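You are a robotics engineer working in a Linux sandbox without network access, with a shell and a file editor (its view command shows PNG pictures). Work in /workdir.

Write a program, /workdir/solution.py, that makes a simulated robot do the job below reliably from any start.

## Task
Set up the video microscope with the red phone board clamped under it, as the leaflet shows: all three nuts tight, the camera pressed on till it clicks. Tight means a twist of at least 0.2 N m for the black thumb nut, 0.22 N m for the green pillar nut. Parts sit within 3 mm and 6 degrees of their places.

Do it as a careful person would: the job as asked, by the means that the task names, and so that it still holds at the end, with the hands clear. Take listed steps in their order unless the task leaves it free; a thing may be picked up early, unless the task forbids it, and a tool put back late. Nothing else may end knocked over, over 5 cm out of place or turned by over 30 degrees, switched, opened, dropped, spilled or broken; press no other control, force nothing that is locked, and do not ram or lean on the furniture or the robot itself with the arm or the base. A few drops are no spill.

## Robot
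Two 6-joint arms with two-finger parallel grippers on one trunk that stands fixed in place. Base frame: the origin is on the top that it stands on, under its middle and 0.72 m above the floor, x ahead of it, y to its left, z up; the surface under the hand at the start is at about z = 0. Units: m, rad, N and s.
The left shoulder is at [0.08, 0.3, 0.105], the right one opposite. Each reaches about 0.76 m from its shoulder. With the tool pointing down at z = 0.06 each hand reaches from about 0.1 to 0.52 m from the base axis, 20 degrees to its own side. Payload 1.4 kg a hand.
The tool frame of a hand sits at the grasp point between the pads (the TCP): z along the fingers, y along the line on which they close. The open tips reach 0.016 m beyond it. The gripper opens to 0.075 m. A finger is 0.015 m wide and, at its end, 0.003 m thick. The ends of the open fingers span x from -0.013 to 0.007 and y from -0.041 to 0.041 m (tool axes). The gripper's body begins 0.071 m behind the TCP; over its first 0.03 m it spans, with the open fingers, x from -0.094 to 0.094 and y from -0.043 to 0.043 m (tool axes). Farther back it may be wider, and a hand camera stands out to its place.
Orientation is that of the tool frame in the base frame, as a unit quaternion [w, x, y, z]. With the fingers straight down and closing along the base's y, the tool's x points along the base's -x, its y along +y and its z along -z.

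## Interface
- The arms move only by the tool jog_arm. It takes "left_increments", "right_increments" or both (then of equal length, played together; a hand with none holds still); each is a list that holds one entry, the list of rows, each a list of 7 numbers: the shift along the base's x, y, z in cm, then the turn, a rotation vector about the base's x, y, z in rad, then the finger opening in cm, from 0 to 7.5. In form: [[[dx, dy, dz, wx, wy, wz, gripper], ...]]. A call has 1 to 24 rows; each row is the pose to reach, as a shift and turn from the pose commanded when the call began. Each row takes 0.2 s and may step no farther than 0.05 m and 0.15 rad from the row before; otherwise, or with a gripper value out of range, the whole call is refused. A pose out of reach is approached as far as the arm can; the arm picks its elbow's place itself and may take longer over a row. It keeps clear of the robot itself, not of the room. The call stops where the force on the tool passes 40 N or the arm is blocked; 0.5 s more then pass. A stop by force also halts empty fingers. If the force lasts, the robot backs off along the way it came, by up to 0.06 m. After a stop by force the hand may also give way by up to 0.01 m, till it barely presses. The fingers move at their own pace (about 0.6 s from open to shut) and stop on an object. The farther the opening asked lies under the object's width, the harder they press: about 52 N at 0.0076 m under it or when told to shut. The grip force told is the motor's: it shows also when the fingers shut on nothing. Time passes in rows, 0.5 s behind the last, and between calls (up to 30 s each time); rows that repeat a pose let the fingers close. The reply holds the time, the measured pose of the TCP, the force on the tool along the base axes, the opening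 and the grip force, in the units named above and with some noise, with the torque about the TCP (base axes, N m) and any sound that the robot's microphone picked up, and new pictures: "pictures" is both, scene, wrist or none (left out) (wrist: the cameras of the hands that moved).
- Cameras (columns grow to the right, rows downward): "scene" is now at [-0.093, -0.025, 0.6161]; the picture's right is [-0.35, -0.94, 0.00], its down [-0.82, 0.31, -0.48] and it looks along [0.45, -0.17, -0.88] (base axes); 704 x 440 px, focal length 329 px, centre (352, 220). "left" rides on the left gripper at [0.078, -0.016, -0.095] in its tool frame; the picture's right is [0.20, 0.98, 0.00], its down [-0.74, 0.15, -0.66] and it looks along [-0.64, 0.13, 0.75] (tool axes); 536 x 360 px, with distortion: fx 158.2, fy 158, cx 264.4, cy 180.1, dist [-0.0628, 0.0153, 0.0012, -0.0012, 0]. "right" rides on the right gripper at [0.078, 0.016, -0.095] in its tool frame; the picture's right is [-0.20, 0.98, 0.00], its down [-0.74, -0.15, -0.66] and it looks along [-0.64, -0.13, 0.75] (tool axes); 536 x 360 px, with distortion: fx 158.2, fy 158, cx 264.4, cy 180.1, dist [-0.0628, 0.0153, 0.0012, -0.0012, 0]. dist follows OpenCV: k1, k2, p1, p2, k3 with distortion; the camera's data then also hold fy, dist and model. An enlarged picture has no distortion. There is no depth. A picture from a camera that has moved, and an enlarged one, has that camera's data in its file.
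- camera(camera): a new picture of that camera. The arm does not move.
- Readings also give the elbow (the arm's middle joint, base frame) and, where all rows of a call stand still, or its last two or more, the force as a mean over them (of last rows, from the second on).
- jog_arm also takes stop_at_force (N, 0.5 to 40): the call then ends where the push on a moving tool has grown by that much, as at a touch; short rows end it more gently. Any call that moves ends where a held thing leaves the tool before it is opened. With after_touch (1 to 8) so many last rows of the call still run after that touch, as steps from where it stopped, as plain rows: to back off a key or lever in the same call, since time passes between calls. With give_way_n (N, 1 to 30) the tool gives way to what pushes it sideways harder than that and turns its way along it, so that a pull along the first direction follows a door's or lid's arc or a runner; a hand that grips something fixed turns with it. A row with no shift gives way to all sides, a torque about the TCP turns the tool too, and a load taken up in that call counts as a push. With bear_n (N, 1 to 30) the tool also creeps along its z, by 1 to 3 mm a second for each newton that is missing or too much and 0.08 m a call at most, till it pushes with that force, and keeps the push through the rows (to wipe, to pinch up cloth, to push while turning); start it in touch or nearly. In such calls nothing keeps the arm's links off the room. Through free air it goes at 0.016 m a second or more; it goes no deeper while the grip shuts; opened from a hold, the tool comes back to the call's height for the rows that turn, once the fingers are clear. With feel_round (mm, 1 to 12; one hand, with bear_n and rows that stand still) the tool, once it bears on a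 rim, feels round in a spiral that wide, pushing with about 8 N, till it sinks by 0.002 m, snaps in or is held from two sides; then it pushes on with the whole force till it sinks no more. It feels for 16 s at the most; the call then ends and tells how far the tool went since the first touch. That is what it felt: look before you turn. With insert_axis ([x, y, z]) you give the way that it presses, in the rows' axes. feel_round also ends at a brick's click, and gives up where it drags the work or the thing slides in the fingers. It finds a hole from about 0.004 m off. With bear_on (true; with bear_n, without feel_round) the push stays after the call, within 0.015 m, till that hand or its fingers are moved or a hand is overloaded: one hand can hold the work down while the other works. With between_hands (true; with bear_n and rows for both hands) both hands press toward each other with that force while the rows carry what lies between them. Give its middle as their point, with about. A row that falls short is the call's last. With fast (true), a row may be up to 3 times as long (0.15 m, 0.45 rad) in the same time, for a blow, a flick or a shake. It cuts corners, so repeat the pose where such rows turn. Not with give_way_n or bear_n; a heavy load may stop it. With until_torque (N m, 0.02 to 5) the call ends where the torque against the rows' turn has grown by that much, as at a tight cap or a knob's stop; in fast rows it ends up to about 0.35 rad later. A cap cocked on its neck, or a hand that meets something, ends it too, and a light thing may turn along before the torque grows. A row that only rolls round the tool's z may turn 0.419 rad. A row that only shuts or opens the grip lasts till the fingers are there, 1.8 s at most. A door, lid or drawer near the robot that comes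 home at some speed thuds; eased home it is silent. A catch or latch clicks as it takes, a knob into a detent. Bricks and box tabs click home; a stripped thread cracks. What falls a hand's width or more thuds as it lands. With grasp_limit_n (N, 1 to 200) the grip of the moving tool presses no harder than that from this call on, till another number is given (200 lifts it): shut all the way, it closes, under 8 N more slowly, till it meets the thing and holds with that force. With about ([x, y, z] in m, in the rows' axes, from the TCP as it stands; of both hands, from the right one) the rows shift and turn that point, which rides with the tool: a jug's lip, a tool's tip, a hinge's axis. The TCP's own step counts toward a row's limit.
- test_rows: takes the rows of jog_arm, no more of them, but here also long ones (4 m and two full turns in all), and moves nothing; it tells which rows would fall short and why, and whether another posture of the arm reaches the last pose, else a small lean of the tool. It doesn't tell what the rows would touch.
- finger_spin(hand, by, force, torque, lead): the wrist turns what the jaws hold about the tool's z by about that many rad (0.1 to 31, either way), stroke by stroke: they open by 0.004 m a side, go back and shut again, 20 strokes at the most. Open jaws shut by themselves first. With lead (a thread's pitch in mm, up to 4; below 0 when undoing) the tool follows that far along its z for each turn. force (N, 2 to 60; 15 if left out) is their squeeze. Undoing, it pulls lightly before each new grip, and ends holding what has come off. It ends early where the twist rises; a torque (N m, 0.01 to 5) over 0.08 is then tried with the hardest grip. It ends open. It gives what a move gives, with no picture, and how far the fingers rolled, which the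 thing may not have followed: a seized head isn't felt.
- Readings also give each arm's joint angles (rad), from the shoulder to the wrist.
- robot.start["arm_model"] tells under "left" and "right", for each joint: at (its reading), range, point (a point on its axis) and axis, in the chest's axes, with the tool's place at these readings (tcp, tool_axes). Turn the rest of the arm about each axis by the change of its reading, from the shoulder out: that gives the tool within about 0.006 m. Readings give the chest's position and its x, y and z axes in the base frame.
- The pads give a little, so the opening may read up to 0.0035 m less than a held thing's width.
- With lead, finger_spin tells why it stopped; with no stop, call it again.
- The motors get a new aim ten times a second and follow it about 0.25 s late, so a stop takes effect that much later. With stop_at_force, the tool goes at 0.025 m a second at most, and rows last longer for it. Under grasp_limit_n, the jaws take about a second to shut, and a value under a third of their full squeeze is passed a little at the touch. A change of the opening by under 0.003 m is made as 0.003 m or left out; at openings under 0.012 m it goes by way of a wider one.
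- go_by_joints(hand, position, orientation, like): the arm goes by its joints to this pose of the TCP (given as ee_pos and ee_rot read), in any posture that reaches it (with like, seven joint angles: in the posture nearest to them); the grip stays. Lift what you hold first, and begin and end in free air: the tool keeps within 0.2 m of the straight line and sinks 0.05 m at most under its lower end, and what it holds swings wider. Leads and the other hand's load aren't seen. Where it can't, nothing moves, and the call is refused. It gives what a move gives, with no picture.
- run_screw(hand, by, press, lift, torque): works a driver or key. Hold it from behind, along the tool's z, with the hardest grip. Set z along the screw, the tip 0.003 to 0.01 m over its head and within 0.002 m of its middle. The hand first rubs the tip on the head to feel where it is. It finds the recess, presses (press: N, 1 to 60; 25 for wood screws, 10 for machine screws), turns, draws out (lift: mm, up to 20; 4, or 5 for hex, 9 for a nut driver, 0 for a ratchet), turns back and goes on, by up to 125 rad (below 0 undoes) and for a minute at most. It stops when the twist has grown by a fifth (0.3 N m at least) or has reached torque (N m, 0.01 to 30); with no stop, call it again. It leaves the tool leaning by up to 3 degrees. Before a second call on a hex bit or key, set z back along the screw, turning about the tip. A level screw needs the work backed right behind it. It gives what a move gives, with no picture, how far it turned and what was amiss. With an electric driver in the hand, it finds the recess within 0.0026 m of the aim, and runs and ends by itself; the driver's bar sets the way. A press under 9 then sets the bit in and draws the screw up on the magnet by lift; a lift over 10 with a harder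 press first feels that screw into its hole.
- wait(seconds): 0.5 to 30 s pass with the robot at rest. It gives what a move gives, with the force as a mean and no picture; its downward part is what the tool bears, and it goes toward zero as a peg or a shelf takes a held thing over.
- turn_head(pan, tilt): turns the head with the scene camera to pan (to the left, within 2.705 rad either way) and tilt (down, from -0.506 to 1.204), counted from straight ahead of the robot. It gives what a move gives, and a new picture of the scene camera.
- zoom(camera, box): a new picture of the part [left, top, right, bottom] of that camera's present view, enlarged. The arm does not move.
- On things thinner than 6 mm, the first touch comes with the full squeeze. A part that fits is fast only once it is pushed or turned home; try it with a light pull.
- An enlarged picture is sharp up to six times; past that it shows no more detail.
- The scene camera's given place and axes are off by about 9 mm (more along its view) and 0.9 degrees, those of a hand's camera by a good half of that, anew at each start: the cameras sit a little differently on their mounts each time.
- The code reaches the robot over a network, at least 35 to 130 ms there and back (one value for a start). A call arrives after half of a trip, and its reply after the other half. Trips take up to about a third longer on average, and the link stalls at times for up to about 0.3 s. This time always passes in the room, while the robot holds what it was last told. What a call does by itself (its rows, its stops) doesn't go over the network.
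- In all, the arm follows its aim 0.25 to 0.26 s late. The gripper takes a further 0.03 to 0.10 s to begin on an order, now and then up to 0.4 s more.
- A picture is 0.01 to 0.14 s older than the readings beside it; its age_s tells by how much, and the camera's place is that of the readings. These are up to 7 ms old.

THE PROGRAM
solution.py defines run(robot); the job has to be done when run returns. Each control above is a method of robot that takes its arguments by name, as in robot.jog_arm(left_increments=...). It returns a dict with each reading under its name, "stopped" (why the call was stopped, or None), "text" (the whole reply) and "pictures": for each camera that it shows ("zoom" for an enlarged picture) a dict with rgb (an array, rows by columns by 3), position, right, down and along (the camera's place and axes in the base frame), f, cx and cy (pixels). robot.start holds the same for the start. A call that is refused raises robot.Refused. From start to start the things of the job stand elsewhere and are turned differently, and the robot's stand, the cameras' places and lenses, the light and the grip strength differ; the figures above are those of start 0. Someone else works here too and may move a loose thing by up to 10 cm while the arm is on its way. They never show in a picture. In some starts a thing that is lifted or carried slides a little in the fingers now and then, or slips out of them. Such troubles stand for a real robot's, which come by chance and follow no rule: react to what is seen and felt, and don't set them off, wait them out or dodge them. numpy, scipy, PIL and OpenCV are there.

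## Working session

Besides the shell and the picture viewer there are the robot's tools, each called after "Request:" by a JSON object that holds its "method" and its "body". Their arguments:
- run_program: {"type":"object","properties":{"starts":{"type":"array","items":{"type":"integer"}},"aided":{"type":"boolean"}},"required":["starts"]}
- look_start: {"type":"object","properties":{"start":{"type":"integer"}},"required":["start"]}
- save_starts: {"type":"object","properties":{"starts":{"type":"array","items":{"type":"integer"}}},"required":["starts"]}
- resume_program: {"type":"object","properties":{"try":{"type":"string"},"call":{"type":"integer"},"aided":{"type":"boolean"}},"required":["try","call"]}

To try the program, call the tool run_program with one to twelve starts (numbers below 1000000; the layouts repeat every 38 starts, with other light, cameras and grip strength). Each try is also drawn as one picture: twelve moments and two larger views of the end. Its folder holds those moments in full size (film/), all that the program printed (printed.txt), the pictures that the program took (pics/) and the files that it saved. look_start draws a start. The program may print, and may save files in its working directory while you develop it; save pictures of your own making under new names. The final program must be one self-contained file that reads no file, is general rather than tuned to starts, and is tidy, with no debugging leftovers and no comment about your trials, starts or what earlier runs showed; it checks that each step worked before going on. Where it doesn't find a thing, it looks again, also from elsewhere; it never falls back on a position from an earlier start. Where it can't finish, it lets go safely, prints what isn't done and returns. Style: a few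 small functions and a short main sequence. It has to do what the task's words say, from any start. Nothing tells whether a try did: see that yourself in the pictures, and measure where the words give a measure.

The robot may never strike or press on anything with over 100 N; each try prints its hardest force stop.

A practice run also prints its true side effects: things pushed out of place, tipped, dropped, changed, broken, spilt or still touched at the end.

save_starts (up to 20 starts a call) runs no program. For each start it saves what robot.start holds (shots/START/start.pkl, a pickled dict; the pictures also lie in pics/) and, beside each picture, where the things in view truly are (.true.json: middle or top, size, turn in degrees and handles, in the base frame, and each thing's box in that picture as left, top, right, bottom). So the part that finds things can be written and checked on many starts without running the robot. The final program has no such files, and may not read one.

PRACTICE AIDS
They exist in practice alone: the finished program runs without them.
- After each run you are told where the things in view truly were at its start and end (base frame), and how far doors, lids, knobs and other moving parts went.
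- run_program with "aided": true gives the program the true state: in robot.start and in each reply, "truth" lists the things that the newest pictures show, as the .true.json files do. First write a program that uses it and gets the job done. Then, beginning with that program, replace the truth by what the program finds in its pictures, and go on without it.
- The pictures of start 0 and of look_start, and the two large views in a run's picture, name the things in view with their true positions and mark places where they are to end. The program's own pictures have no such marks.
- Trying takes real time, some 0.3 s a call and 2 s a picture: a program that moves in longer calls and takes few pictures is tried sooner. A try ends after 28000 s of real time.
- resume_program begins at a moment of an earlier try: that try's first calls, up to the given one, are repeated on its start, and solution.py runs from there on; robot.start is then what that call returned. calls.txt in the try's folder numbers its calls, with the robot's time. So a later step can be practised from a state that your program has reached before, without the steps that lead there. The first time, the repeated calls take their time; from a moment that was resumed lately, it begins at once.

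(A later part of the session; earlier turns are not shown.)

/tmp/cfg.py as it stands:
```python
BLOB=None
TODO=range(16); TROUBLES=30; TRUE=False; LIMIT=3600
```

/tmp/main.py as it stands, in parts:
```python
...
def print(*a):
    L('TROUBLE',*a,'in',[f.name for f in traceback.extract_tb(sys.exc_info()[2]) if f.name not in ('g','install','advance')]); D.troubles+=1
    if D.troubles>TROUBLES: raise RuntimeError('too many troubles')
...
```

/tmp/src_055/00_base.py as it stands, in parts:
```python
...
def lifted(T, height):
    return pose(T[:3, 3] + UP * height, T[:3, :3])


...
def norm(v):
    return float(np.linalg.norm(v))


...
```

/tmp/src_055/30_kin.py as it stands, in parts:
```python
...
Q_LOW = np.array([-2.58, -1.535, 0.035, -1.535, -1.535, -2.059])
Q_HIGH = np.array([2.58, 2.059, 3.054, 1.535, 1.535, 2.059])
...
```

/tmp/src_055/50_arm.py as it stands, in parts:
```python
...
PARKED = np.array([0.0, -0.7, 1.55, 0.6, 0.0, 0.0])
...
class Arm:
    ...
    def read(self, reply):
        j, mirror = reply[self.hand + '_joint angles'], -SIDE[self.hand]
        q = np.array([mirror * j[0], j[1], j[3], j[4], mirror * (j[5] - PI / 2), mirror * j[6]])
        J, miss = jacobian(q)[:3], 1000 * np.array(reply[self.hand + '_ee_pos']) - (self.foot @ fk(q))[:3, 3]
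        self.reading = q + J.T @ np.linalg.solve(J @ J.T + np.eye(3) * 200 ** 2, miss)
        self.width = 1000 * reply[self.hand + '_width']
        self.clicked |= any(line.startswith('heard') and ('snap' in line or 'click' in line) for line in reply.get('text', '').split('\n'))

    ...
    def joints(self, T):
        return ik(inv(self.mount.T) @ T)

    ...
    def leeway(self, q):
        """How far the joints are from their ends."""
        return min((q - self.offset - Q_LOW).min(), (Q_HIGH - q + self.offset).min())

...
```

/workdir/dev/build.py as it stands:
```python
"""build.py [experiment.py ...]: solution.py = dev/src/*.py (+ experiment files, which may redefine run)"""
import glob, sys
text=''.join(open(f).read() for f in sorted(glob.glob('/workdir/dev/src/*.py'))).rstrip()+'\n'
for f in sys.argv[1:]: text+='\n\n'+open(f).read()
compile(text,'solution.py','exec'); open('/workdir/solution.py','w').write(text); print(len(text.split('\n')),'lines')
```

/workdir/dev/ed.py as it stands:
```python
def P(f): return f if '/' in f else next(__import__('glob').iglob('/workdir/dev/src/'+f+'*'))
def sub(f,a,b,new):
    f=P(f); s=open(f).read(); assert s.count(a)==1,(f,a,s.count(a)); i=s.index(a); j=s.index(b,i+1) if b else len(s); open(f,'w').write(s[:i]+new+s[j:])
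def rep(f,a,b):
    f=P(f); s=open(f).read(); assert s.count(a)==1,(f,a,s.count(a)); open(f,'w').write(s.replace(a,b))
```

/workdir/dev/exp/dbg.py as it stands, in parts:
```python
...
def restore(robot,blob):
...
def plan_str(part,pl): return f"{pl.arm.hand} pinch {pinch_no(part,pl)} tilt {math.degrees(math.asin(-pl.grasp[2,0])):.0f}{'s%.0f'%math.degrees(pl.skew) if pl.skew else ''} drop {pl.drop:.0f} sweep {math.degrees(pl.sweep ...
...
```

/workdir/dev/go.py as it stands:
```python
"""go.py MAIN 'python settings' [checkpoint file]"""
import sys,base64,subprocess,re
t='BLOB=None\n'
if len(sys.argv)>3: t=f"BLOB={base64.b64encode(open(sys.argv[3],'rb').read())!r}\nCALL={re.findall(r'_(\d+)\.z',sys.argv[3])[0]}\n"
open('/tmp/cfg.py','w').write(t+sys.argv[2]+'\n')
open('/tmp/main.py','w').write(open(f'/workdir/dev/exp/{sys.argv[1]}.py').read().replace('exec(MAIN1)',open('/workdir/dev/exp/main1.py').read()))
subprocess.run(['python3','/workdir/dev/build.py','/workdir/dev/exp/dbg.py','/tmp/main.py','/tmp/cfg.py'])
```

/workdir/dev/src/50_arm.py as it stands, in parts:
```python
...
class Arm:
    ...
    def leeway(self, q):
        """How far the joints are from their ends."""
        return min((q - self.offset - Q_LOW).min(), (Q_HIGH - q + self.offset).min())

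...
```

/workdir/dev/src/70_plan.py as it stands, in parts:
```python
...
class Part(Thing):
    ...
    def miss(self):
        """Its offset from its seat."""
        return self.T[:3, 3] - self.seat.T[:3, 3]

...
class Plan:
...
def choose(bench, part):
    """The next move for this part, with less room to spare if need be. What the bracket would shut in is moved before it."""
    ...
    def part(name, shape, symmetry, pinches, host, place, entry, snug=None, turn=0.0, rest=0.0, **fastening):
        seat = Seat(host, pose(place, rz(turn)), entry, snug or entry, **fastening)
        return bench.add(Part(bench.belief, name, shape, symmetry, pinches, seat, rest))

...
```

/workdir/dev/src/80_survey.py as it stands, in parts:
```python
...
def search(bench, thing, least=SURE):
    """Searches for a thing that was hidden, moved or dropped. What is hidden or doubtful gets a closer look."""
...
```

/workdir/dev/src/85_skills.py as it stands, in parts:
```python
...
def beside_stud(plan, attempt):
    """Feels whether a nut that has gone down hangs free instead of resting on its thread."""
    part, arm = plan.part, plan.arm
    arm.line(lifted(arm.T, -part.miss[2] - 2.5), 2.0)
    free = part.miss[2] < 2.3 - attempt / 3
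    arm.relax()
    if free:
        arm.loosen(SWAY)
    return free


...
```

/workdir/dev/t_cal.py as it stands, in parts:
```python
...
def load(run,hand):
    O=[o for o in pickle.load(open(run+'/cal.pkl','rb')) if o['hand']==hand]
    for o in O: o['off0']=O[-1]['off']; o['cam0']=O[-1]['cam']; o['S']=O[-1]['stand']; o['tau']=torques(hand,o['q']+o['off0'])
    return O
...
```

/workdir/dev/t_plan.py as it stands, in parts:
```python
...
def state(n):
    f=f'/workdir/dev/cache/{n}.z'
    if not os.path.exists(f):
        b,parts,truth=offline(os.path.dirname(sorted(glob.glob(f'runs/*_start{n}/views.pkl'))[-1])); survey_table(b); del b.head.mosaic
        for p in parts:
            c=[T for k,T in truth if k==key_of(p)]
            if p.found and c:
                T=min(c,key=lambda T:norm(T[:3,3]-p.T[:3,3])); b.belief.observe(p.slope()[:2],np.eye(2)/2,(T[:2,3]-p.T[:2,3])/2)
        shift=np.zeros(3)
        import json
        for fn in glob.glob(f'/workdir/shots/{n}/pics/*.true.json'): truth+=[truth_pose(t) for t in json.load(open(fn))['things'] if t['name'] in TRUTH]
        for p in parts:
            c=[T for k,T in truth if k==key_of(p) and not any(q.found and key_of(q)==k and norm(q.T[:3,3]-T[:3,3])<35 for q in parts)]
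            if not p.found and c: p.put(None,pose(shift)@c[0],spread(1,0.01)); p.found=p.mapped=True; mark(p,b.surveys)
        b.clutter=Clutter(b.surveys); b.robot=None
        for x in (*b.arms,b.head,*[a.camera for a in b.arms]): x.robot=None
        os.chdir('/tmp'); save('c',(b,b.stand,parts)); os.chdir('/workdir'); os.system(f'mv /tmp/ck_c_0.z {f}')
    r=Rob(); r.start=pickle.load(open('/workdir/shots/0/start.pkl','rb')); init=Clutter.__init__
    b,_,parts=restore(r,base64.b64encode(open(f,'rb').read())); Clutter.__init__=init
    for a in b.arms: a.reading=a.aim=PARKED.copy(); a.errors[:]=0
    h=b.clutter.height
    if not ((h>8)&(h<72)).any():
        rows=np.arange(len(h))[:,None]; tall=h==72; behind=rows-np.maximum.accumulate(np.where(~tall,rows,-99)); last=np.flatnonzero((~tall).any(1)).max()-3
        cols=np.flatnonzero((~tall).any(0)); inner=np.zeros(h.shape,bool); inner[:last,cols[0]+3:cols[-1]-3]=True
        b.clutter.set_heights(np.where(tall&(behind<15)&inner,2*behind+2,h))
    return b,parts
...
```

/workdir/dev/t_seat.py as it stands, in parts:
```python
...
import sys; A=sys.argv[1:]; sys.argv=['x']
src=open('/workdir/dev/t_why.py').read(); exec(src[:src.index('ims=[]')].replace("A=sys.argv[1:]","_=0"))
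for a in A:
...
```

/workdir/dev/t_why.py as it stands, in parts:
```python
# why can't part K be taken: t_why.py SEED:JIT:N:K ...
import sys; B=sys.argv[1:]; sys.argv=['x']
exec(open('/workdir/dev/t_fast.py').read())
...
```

```bash
cd /workdir && cat > /tmp/v11.py <<'E'
import sys; B=sys.argv[1:]; sys.argv=['x']
exec(open('/workdir/dev/t_why.py').read().replace('B=sys.argv[1:]','B0=B; B=[]'))
r=Rob(); r.start=pickle.load(open('/workdir/shots/0/start.pkl','rb'))
builtins.print(r.start['arm_model']['right']['range'])
b,_,parts=restore(r,base64.b64encode(open(B0[0],'rb').read())); p=parts[int(B0[1])]
for a in b.arms: a.reading=a.aim=PARKED-a.offset
x=choose(b,p); builtins.print(plan_str(x.part,x))
a=x.arm
for h in (90,70,62,40,0):
    q=a.joints(lifted(x.goal,h)@x.grasp); builtins.print(h,q.round(3),(q-a.offset).round(3),a.leeway(q))
builtins.print(a.errors.reshape(3,6).round(3))
E
OMP_NUM_THREADS=1 python3 /tmp/v11.py runs/055_start49/ck_9_673.z 9; grep -n "leeway" dev/src/*.py | cut -c1-200; grep -h "=====" runs/05[3-5]_start*/dbg.txt | sed 's/.*j3 //' | sort -n | awk '{a[NR]=$1} END{print a[1],a[int(NR*.05)],a[int(NR*.25)],a[int(NR/2)],a[int(NR*.75)],a[int(NR*.95)],a[NR]}'
```

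```text
[[-2.58309, 3.01942], [-1.53589, 2.05949], [0.0, 0.0], [0.03491, 3.05433], [-1.53589, 1.53589], [0.03491, 3.10669], [-2.05949, 2.05949]]
right pinch 0 tilt 30 drop 0 sweep 0 cost 1.9
90 [0.92 0.62 0.48 1.7  0.4  0.85] [0.92 0.62 0.48 1.61 0.39 0.89] -0.07374651986737468
70 [0.92 0.51 0.78 1.53 0.4  0.85] [0.92 0.5  0.78 1.43 0.39 0.89] 0.1024091604555798
62 [0.92 0.48 0.85 1.47 0.4  0.85] [0.92 0.47 0.85 1.38 0.39 0.89] 0.1536657804918321
40 [0.92 0.43 1.03 1.35 0.4  0.86] [0.92 0.42 1.03 1.26 0.39 0.9 ] 0.27495281095441115
0 [0.92 0.38 1.26 1.17 0.4  0.86] [0.93 0.37 1.26 1.07 0.39 0.9 ] 0.46002259718918725
[[-0.    0.01  0.01  0.09  0.01 -0.04]
 [-0.   -0.   -0.01  0.01 -0.    0.  ]
 [-0.   -0.   -0.   -0.   -0.   -0.  ]]
dev/src/50_arm.py:75:    def leeway(self, q):
dev/src/50_arm.py:81:        return self.leeway(q) > 0.015 and q[2] > 0.44 and links(q)[3] @ rz(q[0])[:, 0] > 45
dev/src/50_arm.py:85:        return q if q is not None and self.leeway(q) > margin and q[2] > 0.45 else None
dev/src/70_plan.py:172:    leeway, stretch = min(arm.leeway(q) for q in path), min(q[2] for q in path)
dev/src/70_plan.py:175:    cramp = max(0, 1 - room / 6) + max(0, 1 - leeway / 0.15) + max(0, 0.9 - stretch) + 6 * max(0, 0.6 - stretch)
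-0.113 -0.064 -0.013 0.014 0.036 0.067 0.141
```

```bash
cd /workdir && python3 - <<'E'
import glob,re,numpy as np
rows=[]
for f in sorted(glob.glob('runs/05[2-5]_start*/dbg.txt')):
    L=open(f).read().split('\n'); last=None; name=None
    for l in L:
        if '=====' in l: name=l.split('=====')[1].split(' pinch')[0].strip(); last=None
        m=re.search(r'(WIGGLE \w+ \w+|FELT) \((\S+) (\S+) (\S+)',l)
        if m: last=(m.group(1),*[float(x) for x in m.groups()[1:]],l.split(']')[0])
        if ('RESULT' in l or 'TROUBLE' in l) and last and 'nut' in name:
            rows.append((np.hypot(last[1],last[2]),last[3],name,f[5:-8],last[4],l.split('] ')[1][:70])); last=None
rows.sort(reverse=True)
for r in rows[:14]: print('%.1f %.1f'%r[:2],*r[2:])
print(len(rows)); 
for r in rows[14:]:
    if 'True' not in r[-1]: print('%.1f %.1f'%r[:2],*r[2:])
E
```

```text
6.6 7.9 right thumb nut left 055_start42 [345 656s TROUBLE the right thumb nut slipped out of the fingers; trying again i
2.9 8.1 green nut right 054_start41 [877 1666s RESULT green nut True (0.2 -0.6 -0.5 | -1.8 0.1 -0.0)
2.5 8.1 green nut left 054_start43 [934 1720s RESULT green nut True (0.1 -0.2 0.3 | 1.0 0.7 0.2)
2.0 8.3 green nut right 055_start52 [781 1453s RESULT green nut True (0.1 -0.3 -0.4 | -1.0 0.5 0.8)
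2.0 5.5 right thumb nut left 055_start56 [334 621s RESULT right thumb nut True (0.0 -0.0 0.1 | -0.4 0.3 0.3)
2.0 7.6 green nut left 052_start32 [740 1391s RESULT green nut True (0.5 -0.4 -1.9 | -1.0 1.9 0.4)
1.7 8.7 green nut right 054_start47 [835 1540s RESULT green nut True (0.7 -0.3 -0.5 | -1.0 -0.1 0.6)
1.7 8.2 green nut left 055_start56 [715 1303s RESULT green nut True (0.2 -0.2 -0.1 | -0.7 0.7 0.0)
1.7 5.9 left thumb nut right 054_start96 [262 425s RESULT left thumb nut True (-0.0 0.0 -0.3 | 0.9 1.4 0.2)
1.6 8.4 green nut left 052_start31 [816 1476s RESULT green nut True (0.7 0.8 -1.4 | -0.1 2.1 0.1)
1.6 5.6 left thumb nut left 055_start56 [252 379s RESULT left thumb nut True (-0.1 -0.2 -0.1 | 0.1 0.4 0.1)
1.5 8.8 green nut right 054_start40 [960 1880s RESULT green nut True (-0.1 -0.3 -0.7 | -0.2 1.0 0.9)
1.5 8.7 green nut right 053_start58 [776 1482s RESULT green nut True (1.0 -0.1 -1.4 | 0.4 0.8 0.9)
1.5 5.9 left thumb nut right 054_start47 [289 454s RESULT left thumb nut True (-0.1 -0.1 -0.3 | 0.3 0.9 0.2)
113
0.7 9.8 green nut right 054_start43 [881 1613s TROUBLE the green nut does not go down; trying again in ['deliver', 's
```

```bash
cd /workdir && awk -F'[][ ]' '$2>=338 && $2<=346' runs/055_start42/dbg.txt | cut -c1-200; grep -n "thumb" dev/src/70_plan.py | cut -c1-260; grep -n "def miss" -B1 -A6 dev/src/70_plan.py
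```

```text
[338 645s]   settle l 1 calls, miss (-0.9 0.4 -0.2 | -0.0 0.2 0.2) F [-0.3 -2.9  0. ] sag 
[339 645s] see#278 s stand: ok sc 0.98 n 160 moved (0.1 -0.1 0.0 | -0.0 -0.1 -0.0) sd (0.2 0.2 0.2 | 0.2 0.2 0.2) px/mm 1.5
[340 645s] see#279 l right thumb nut: ok sc 0.85 n 101 moved (0.0 -0.0 0.0 | -0.1 -0.0 0.0) sd (0.6 0.2 0.6 | 0.4 0.7 0.5) px/mm 6.5
[341 645s] see#280 l stand: ok sc 0.86 n 293 moved (1.1 -0.0 0.7 | -0.2 -0.2 0.2) sd (1.2 0.9 0.6 | 0.2 0.2 0.3) px/mm 3.3
[341 645s] see#281 l teal cradle: ok sc 0.94 n 183 moved (-0.1 -0.0 -0.1 | 0.0 -0.0 0.0) sd (0.3 0.2 0.2 | 0.2 0.2 0.2) px/mm 3.5
[341 645s] see#282 l red phone board: ok sc 0.91 n 265 moved (-0.6 0.1 0.3 | 0.2 0.3 0.2) sd (0.3 0.2 0.2 | 0.2 0.2 0.2) px/mm 3.6
[341 645s] see#283 l right gold clamp: ok sc 0.88 n 173 moved (0.2 0.0 0.0 | 0.1 0.4 0.1) sd (0.3 0.2 0.2 | 0.3 0.3 0.3) px/mm 3.4
[341 645s] see#284 l right thumb nut: ok sc 0.91 n 91 moved (0.1 -0.0 -0.0 | -0.1 -0.1 0.0) sd (0.6 0.2 0.2 | 0.3 0.3 0.5) px/mm 3.6
[342 645s] see#285 s stand: ok sc 0.96 n 128 moved (-0.0 -0.1 0.0 | 0.1 -0.2 -0.3) sd (0.2 0.2 0.2 | 0.2 0.2 0.2) px/mm 2.4
[342 645s] see#286 s teal cradle: ok sc 0.93 n 178 moved (-0.1 0.1 -0.0 | -0.1 -0.1 0.0) sd (0.2 0.1 0.2 | 0.2 0.2 0.2) px/mm 2.3
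[342 645s] see#287 s red phone board: ok sc 0.99 n 363 moved (-0.2 0.1 0.0 | 0.1 -0.3 -0.1) sd (0.2 0.1 0.2 | 0.2 0.2 0.2) px/mm 2.3
[342 645s] see#288 s right gold clamp: NO sc 0.00 n 0 moved (0.0 0.0 0.0 | 0.0 0.0 0.0) sd (0.2 0.2 0.2 | 0.3 0.3 0.3) px/mm 2.2
[342 645s] see#289 s right thumb nut: NO sc 0.00 n 0 moved (0.0 0.0 0.0 | 0.0 0.0 0.0) sd (0.6 0.2 0.3 | 0.2 0.3 0.5) px/mm 2.3
[344 654s] WIGGLE thumb hop (-6.0 1.3 8.6 | 0.1 1.3 -0.4) level 13.2 rest 6.5 F [0.1 0.1 1.6]
[345 656s] FELT (-6.6 0.0 7.9 | -0.3 1.0 -0.4) F [-0.7 -1.1  3.4]
423:        part(f'{side} thumb nut', THUMB_NUT, ROUND, [Pinch(26.2, 5, 15)], stand, (0, y, 30.4), 13.2, thread=6.5, twist=0.2)
77-    @property
78:    def miss(self):
79-        """Its offset from its seat."""
80-        return self.T[:3, 3] - self.seat.T[:3, 3]
81-
82-    @property
83-    def near_seat(self):
84-        return (self.seat.host.seated or self.seat.host.shape is STAND) and norm(self.miss[:2]) < 12 and self.miss[2] > -6 and self.upright
```

```bash
cd /workdir && cat > /tmp/e2.py <<'E'
exec(open('/workdir/dev/ed.py').read())
rep('50','''        """How far the joints are from their ends."""
        return min((q - self.offset - Q_LOW).min(), (Q_HIGH - q + self.offset).min())''','''        """How far the joints, and their readings, are from their ends."""
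        both = np.array([q, q - self.offset])
        return min((both - Q_LOW).min(), (Q_HIGH - both).min())''')
rep('85','''    free = part.miss[2] < 2.3 - attempt / 3
''','''    free = part.miss[2] < 2.3 - attempt / 3 or norm(part.miss[:2]) > 4.2 + attempt / 4
''')
E
python3 /tmp/e2.py; python3 dev/sum.py 055 2>/dev/null | cut -c1-900 | awk '/^055_start/{p=($1=="055_start42"||$1=="055_start45")} p' | grep -E "camer|monit|lens|start"
```

```text
055_start42 STAND [ 275. -136.] 0 
  green@804 r0t30 ok (1.2 -0.8 -1.5)  |lens r0t45 
  camer@947 r0t30 !950 there is no clear way for the arm in [fetch, travel, swing, find] 
  camer@950 l0t58 !985 stopped in row 3 (left hand): the arm was blocked; the commanded pose is now the measured one in [deliver, press_on, send, send, s BAD (-0.1 0.0 1.2)  |camer l0t40 
  monit@1012 r3t40 STOP 
  monit@1036 l4t58 ok (0.1 0.4 -1.7) DONE cpu 410 00:17:09 2132s
055_start45 MISSING ['monitor bracket'] SEARCH monitor bracket FOUND monitor bracket [ 107. -432.    0.] up 1.00 views 2 STAND [ 275. -187.] 0  |cradl r0t0  |board r0t0  |clamp l1t30  |clamp r0t0  |thumb r0t0  |thumb l0t40 
  green@748 r0t30 far#509r(0.1 -0.7 0.6 ) ok  |lens r0t45 
  camer@888 r0t20 ok taps2 
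  monit@940 l1t70 rock !976 the monitor does not go down in [deliver, slide, slide] ok (1.4 -0.6 -2.1) DONE cpu 432 00:15:47 1968s
```

```bash
cd /workdir && awk -F'[][ ]' '$2>=940 && $2<=1012' runs/055_start42/dbg.txt | grep -v "see#" | cut -c1-210 | head -50; echo; awk -F'[][ ]' '$2>=960 && $2<=1000' runs/055_start45/dbg.txt | grep -v "see#" | cut -c1-210 | head -30; cat runs/055_start42/printed.txt | tail -5
```

```text
[941 1849s]   grip (52,) width 51.6 squeeze 0.0
[947 1851s] RESULT zoom lens True (0.3 0.2 0.1 | 0.1 -0.1 -0.5)
[947 1851s] CHECKPOINT 14 947
[947 1851s] ===== blue camera right pinch 0 tilt 30 drop 0 sweep 0 cost 1.1  from [ 480. -201.   -0.] cpu 2 LEAN 0.00 j3 -0.015
[950 1862s]   grip (57,) width 56.8 squeeze 0.2
[950 1862s] TROUBLE there is no clear way for the arm; trying again in ['fetch', 'travel', 'swing', 'find']
[950 1862s] ===== blue camera left pinch 0 tilt 58 drop 0 sweep 0 cost 1.2  from [ 480. -201.   -0.] cpu 2 LEAN 0.00 j3 -0.004
[953 1898s]   grip (57,) width 56.8 squeeze 0.1
[957 1909s]   settle l 1 calls, miss (0.7 1.5 0.1 | 0.2 -0.1 0.0) F [-0.4  0.5 -1.1] sag 
[960 1915s]   settle l 2 calls, miss (-0.2 -0.4 0.7 | 0.2 -0.1 -0.0) F [-0.2  0.6  1.2] sag [-3.  1. -0.  0. -3. -5.]
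[961 1916s]   grip (0, 200) width 42.8 squeeze 51.9
[964 1918s] in hand (1.0 -0.1 -0.6 | 0.1 0.3 -0.2)
[965 1925s] attend 281 mm 54 deg
[972 1935s]   settle l 3 calls, miss (0.1 0.4 -0.1 | 0.2 -0.0 -0.0) F [ 0.1  0.1 -0.1] sag [ -2.  -3.  -5. -16.   5.  -4.]
[978 1944s] WIGGLE camera hop (-0.1 0.3 2.2 | 0.5 0.4 -0.0) level 10.5 rest 3.0 F [ 0.9 -2.1  0.3]
[978 1944s]    SLIDE 0 drop 0
[979 1946s]     press_on: off (-0.6 1.3 0.0 | 0.6 0.5 -0.1) aim [ -6.   12.4 -30.3] F [ 0.5 -1.5  3.4] T [ 0.07 -0.01  0.03] w 42.8
[980 1947s]     press_on: off (-1.9 0.9 -1.0 | 0.3 0.2 -0.1) aim [ -8.3  20.3 -46.6] F [-1.4  2.7  3.3] T [ 0.   -0.01 -0.04] w 42.8
[981 1948s]     press_on: off (-1.3 1.4 -1.6 | 0.4 0.2 -0.2) aim [-12.7  28.2 -61.6] F [-0.1  0.8  5.4] T [ 0.07 -0.01  0.01] w 42.8
[982 1949s]     press_on: off (-2.6 1.0 -2.9 | 0.5 0.2 -0.3) aim [-15.7  37.4 -74.8] F [-0.1 -0.6 10.3] T [ 0.1   0.02 -0.03] w 42.8
[983 1951s]     press_on: off (-2.0 1.8 -4.0 | 0.5 0.2 -0.2) aim [-20.6  46.2 -88.2] F [ 0.7 -1.5 11.3] T [0.09 0.04 0.01] w 42.8
[984 1952s] TEXT jog_arm ['stopped in row 3 (left hand): the arm was blocked; the commanded pose is now the measured one']
[985 1954s]     press_on: off (0.7 -2.4 2.6 | -1.1 -0.3 -0.0) aim [ 0.9  3.3 -5.5] F [ 0.49 -0.36 -0.67] T [-0.04 -0.04  0.04] w 42.8
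[985 1954s] TROUBLE stopped in row 3 (left hand): the arm was blocked; the commanded pose is now the measured one; trying again in ['deliver', 'press_on', 'send', 'send', 'send']
[987 1956s]   grip (52,) width 51.6 squeeze 0.0
[991 1958s] RESULT blue camera False (-0.1 0.0 1.2 | 0.3 0.6 -0.8)
[991 1958s] ===== blue camera left pinch 0 tilt 40 drop 0 sweep 0 cost 0.4  from [ 275. -134.  172.] cpu 1 LEAN 0.00 j3 0.006
[993 1964s]   grip (57.0,) width 56.8 squeeze 0.1
[996 1969s]   settle l 1 calls, miss (-2.2 5.3 -9.9 | 2.3 1.0 -0.2) F [ 0.5  0.4 -1.2] sag 
[1000 1977s]   settle l 3 calls, miss (-0.4 0.0 0.5 | 0.2 0.0 -0.1) F [-0.3  0.4  0.7] sag [ -0.  -9.  -5. -23.  -3.  -1.]
[1001 1978s]   grip (0, 200) width 42.8 squeeze 51.7
[1002 1980s]     press_on: off (-1.2 0.5 -0.3 | 0.4 0.5 0.1) aim [ -4.2  10.5 -21.3] F [ 0.6 -0.7  7.2] T [0.04 0.04 0.02] w 42.8
[1003 1981s]     press_on: off (-0.6 0.9 -1.0 | 0.3 0.3 -0.0) aim [ -7.5  15.8 -32.8] F [ 1.  -2.6 10.3] T [0.12 0.08 0.06] w 42.8
[1004 1982s]     press_on: off (-1.0 0.6 -1.9 | 0.3 0.2 -0.1) aim [-10.1  22.2 -43. ] F [-0.6 -0.8 10.3] T [0.07 0.03 0.  ] w 42.8
[1005 1983s]     press_on: off (-1.3 2.2 -3.7 | 0.6 0.4 -0.1) aim [-12.9  27.2 -52. ] F [-0.5  1.6 10.1] T [ 0.02 -0.05  0.04] w 42.8
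[1006 1984s] TEXT jog_arm ['heard: snap']
[1006 1984s]     press_on: off (-1.6 1.1 -4.5 | 0.4 0.3 -0.1) aim [-15.8  34.7 -62.2] F [-1.2 -0.3 14.4] T [0.22 0.03 0.01] w 43.2
[1006 1984s]    PRESS_ON 5 drop 0
[1008 1989s]   grip (52,) width 52.0 squeeze 0.0
[1012 1990s] RESULT blue camera True (0.2 0.0 0.0 | 0.6 0.7 -0.4)
[1012 1990s] CHECKPOINT 15 1012
[1012 1990s] ===== monitor right pinch 3 tilt 40 drop 0 sweep 0 cost 0.6 STOPOVER [160.1 -20. ] from [506.  39.   4.] cpu 6 LEAN 0.00 j3 -0.020

[965 1936s]   settle l 3 calls, miss (0.1 0.3 -1.3 | 0.4 0.3 -0.2) F [ 0.5 -0.1 -0.5] sag [ -2. -19.  10. -21.  -0.   6.]
[973 1945s] WIGGLE monitor ros (3.4 -0.7 13.6 | 0.4 -0.5 0.2) level 18.0 rest 0.0 F [ 1.4 -1.5  0.8]
[974 1946s]     slide: off (4.0 -1.2 9.8 | 0.2 -0.7 0.1) aim [-0.4  0.3 -6.1] F [-0.6  0.8 -0.8] T  w 13.3
[975 1951s] ROCK monitor ros (7.4 0.6 4.0 | 0.8 -0.7 0.8) level 18.0 rest 0.0 F [-2.8  4.9 -3.4]
[976 1953s]     slide: off (7.7 0.7 -1.1 | 0.9 -0.7 0.8) aim [-0.3  0.1 -2. ] F [ 0.  -0.4 -0.5] T  w 13.3
[976 1953s] TROUBLE the monitor does not go down; trying again in ['deliver', 'slide', 'slide']
[978 1955s]   grip (22,) width 22.3 squeeze 0.1
[985 1956s] RESULT monitor True (1.4 -0.6 -2.1 | -0.7 -1.8 -0.5)
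[985 1956s] CHECKPOINT end 985
[988 1968s] DONE cpu 432 00:15:47
```

```bash
cd /workdir && python3 - <<'E'
import glob,re,numpy as np
for f in sorted(glob.glob('runs/05[2-5]_start*/dbg.txt')):
    L=open(f).read().split('\n'); out=[]; cur=None
    for l in L:
        if '===== blue camera' in l: cur=re.search(r'camera (\w)\w+ pinch \d tilt (\S+)',l).groups(); n=0; last=None
        if 'press_on: off' in l:
            n+=1; last=re.search(r'aim \[\s*(\S+)\s+(\S+)\s+([-\d.]+)\s*\] F \[\s*\S+\s+\S+\s+([-\d.]+)',l).groups()
        if ('PRESS_ON' in l) or ('TROUBLE' in l and 'press_on' in l): out.append(f'{cur[0]}t{cur[1]} n{n} aimz {last and last[2]} F {last and last[3]}'+(' TROUBLE' if 'TROUBLE' in l else ''))
    if out: print(f[5:-8],out)
E
```

```text
052_start31 ['lt40 n9 aimz -76.3 F 18.6']
052_start32 ['rt20 n8 aimz -29.4 F 15.4']
052_start33 ['rt20 n9 aimz -32. F 17.5']
052_start34 ['lt58 n9 aimz -108.9 F 20.1']
052_start35 ['rt45 n10 aimz -69. F 21.4']
052_start37 ['lt-60 n11 aimz -108.9 F 26.5']
053_start106 ['rt40 n11 aimz -59.6 F 22.']
053_start112 ['rt30 n8 aimz -34.5 F 17.6']
053_start59 ['rt40 n12 aimz -70.2 F 22.6']
053_start60 ['rt20 n9 aimz -30. F 18.7']
053_start62 ['rt30 n9 aimz -41.3 F 20.3']
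053_start66 ['rt40 n10 aimz -62. F 23.6']
053_start67 ['rt20 n13 aimz -49.8 F 26.5']
053_start68 ['rt40 n11 aimz -59.2 F 24.1']
054_start150 ['rt20 n11 aimz -32. F 22.1']
054_start38 ['rt20 n12 aimz -47.6 F 22.7']
054_start39 ['rt40 n7 aimz -42.8 F 14.9']
054_start40 ['rt40 n9 aimz -55.6 F 19.2']
054_start41 ['rt20 n12 aimz -46.9 F 26.5']
054_start43 ['rt40 n9 aimz -46.2 F 18.8']
054_start46 ['rt40 n11 aimz -73.8 F 25.5']
054_start47 ['rt20 n12 aimz -47.2 F 24.2']
054_start50 ['rt40 n13 aimz -94.2 F 26.9']
054_start96 ['rt20 n11 aimz -37.3 F 21.4']
055_start42 ['lt58 n6 aimz -5.5 F -0.67 TROUBLE', 'lt40 n5 aimz -62.2 F 14.4']
055_start45 ['rt20 n9 aimz -30.2 F 17.7']
055_start48 ['rt40 n12 aimz -76.1 F 24.3']
055_start49 ['lt20 n13 aimz -58.4 F 24.6']
055_start51 ['rt20 n12 aimz -45.2 F 24.7']
055_start52 ['rt40 n9 aimz -61.6 F 18.6']
055_start53 ['rt20 n11 aimz -56.6 F 23.6']
055_start54 ['lt20 n8 aimz -32. F 14.8']
055_start55 ['rt20 n9 aimz -36.3 F 18.2']
055_start56 ['rt40 n10 aimz -67.3 F 21.3']
```

```bash
cd /workdir && (OMP_NUM_THREADS=1 python3 dev/t_fast.py 1 0 6 11 & OMP_NUM_THREADS=1 python3 dev/t_fast.py 2 0 19 4; wait) 2>&1 | cut -c1-400; cp -r dev/src /tmp/src_056; python3 dev/go.py main1 "TODO=range(16); TROUBLES=30; TRUE=False; LIMIT=3600"
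```

```text
1 0 6 [276. -88.] 53s 19: clam l0t53 c2.3 VIA, focu r0t0 VIA, moni r0t50 VIA
2 0 19 [277. 114.] 60s 19: focu r0t0 VIA, brac r1t0 VIA, moni l3t0 VIA
2 0 4 [ 279. -135.] 38s 18: oran r0t58 c2.6, brac r0t0 VIA, moni r3t40 VIA
1 0 11 [276.  12.] 59s 19: lamp l1t30 VIA, brac r0t0 VIA, wash r0t-20 VIA
2840 lines
```

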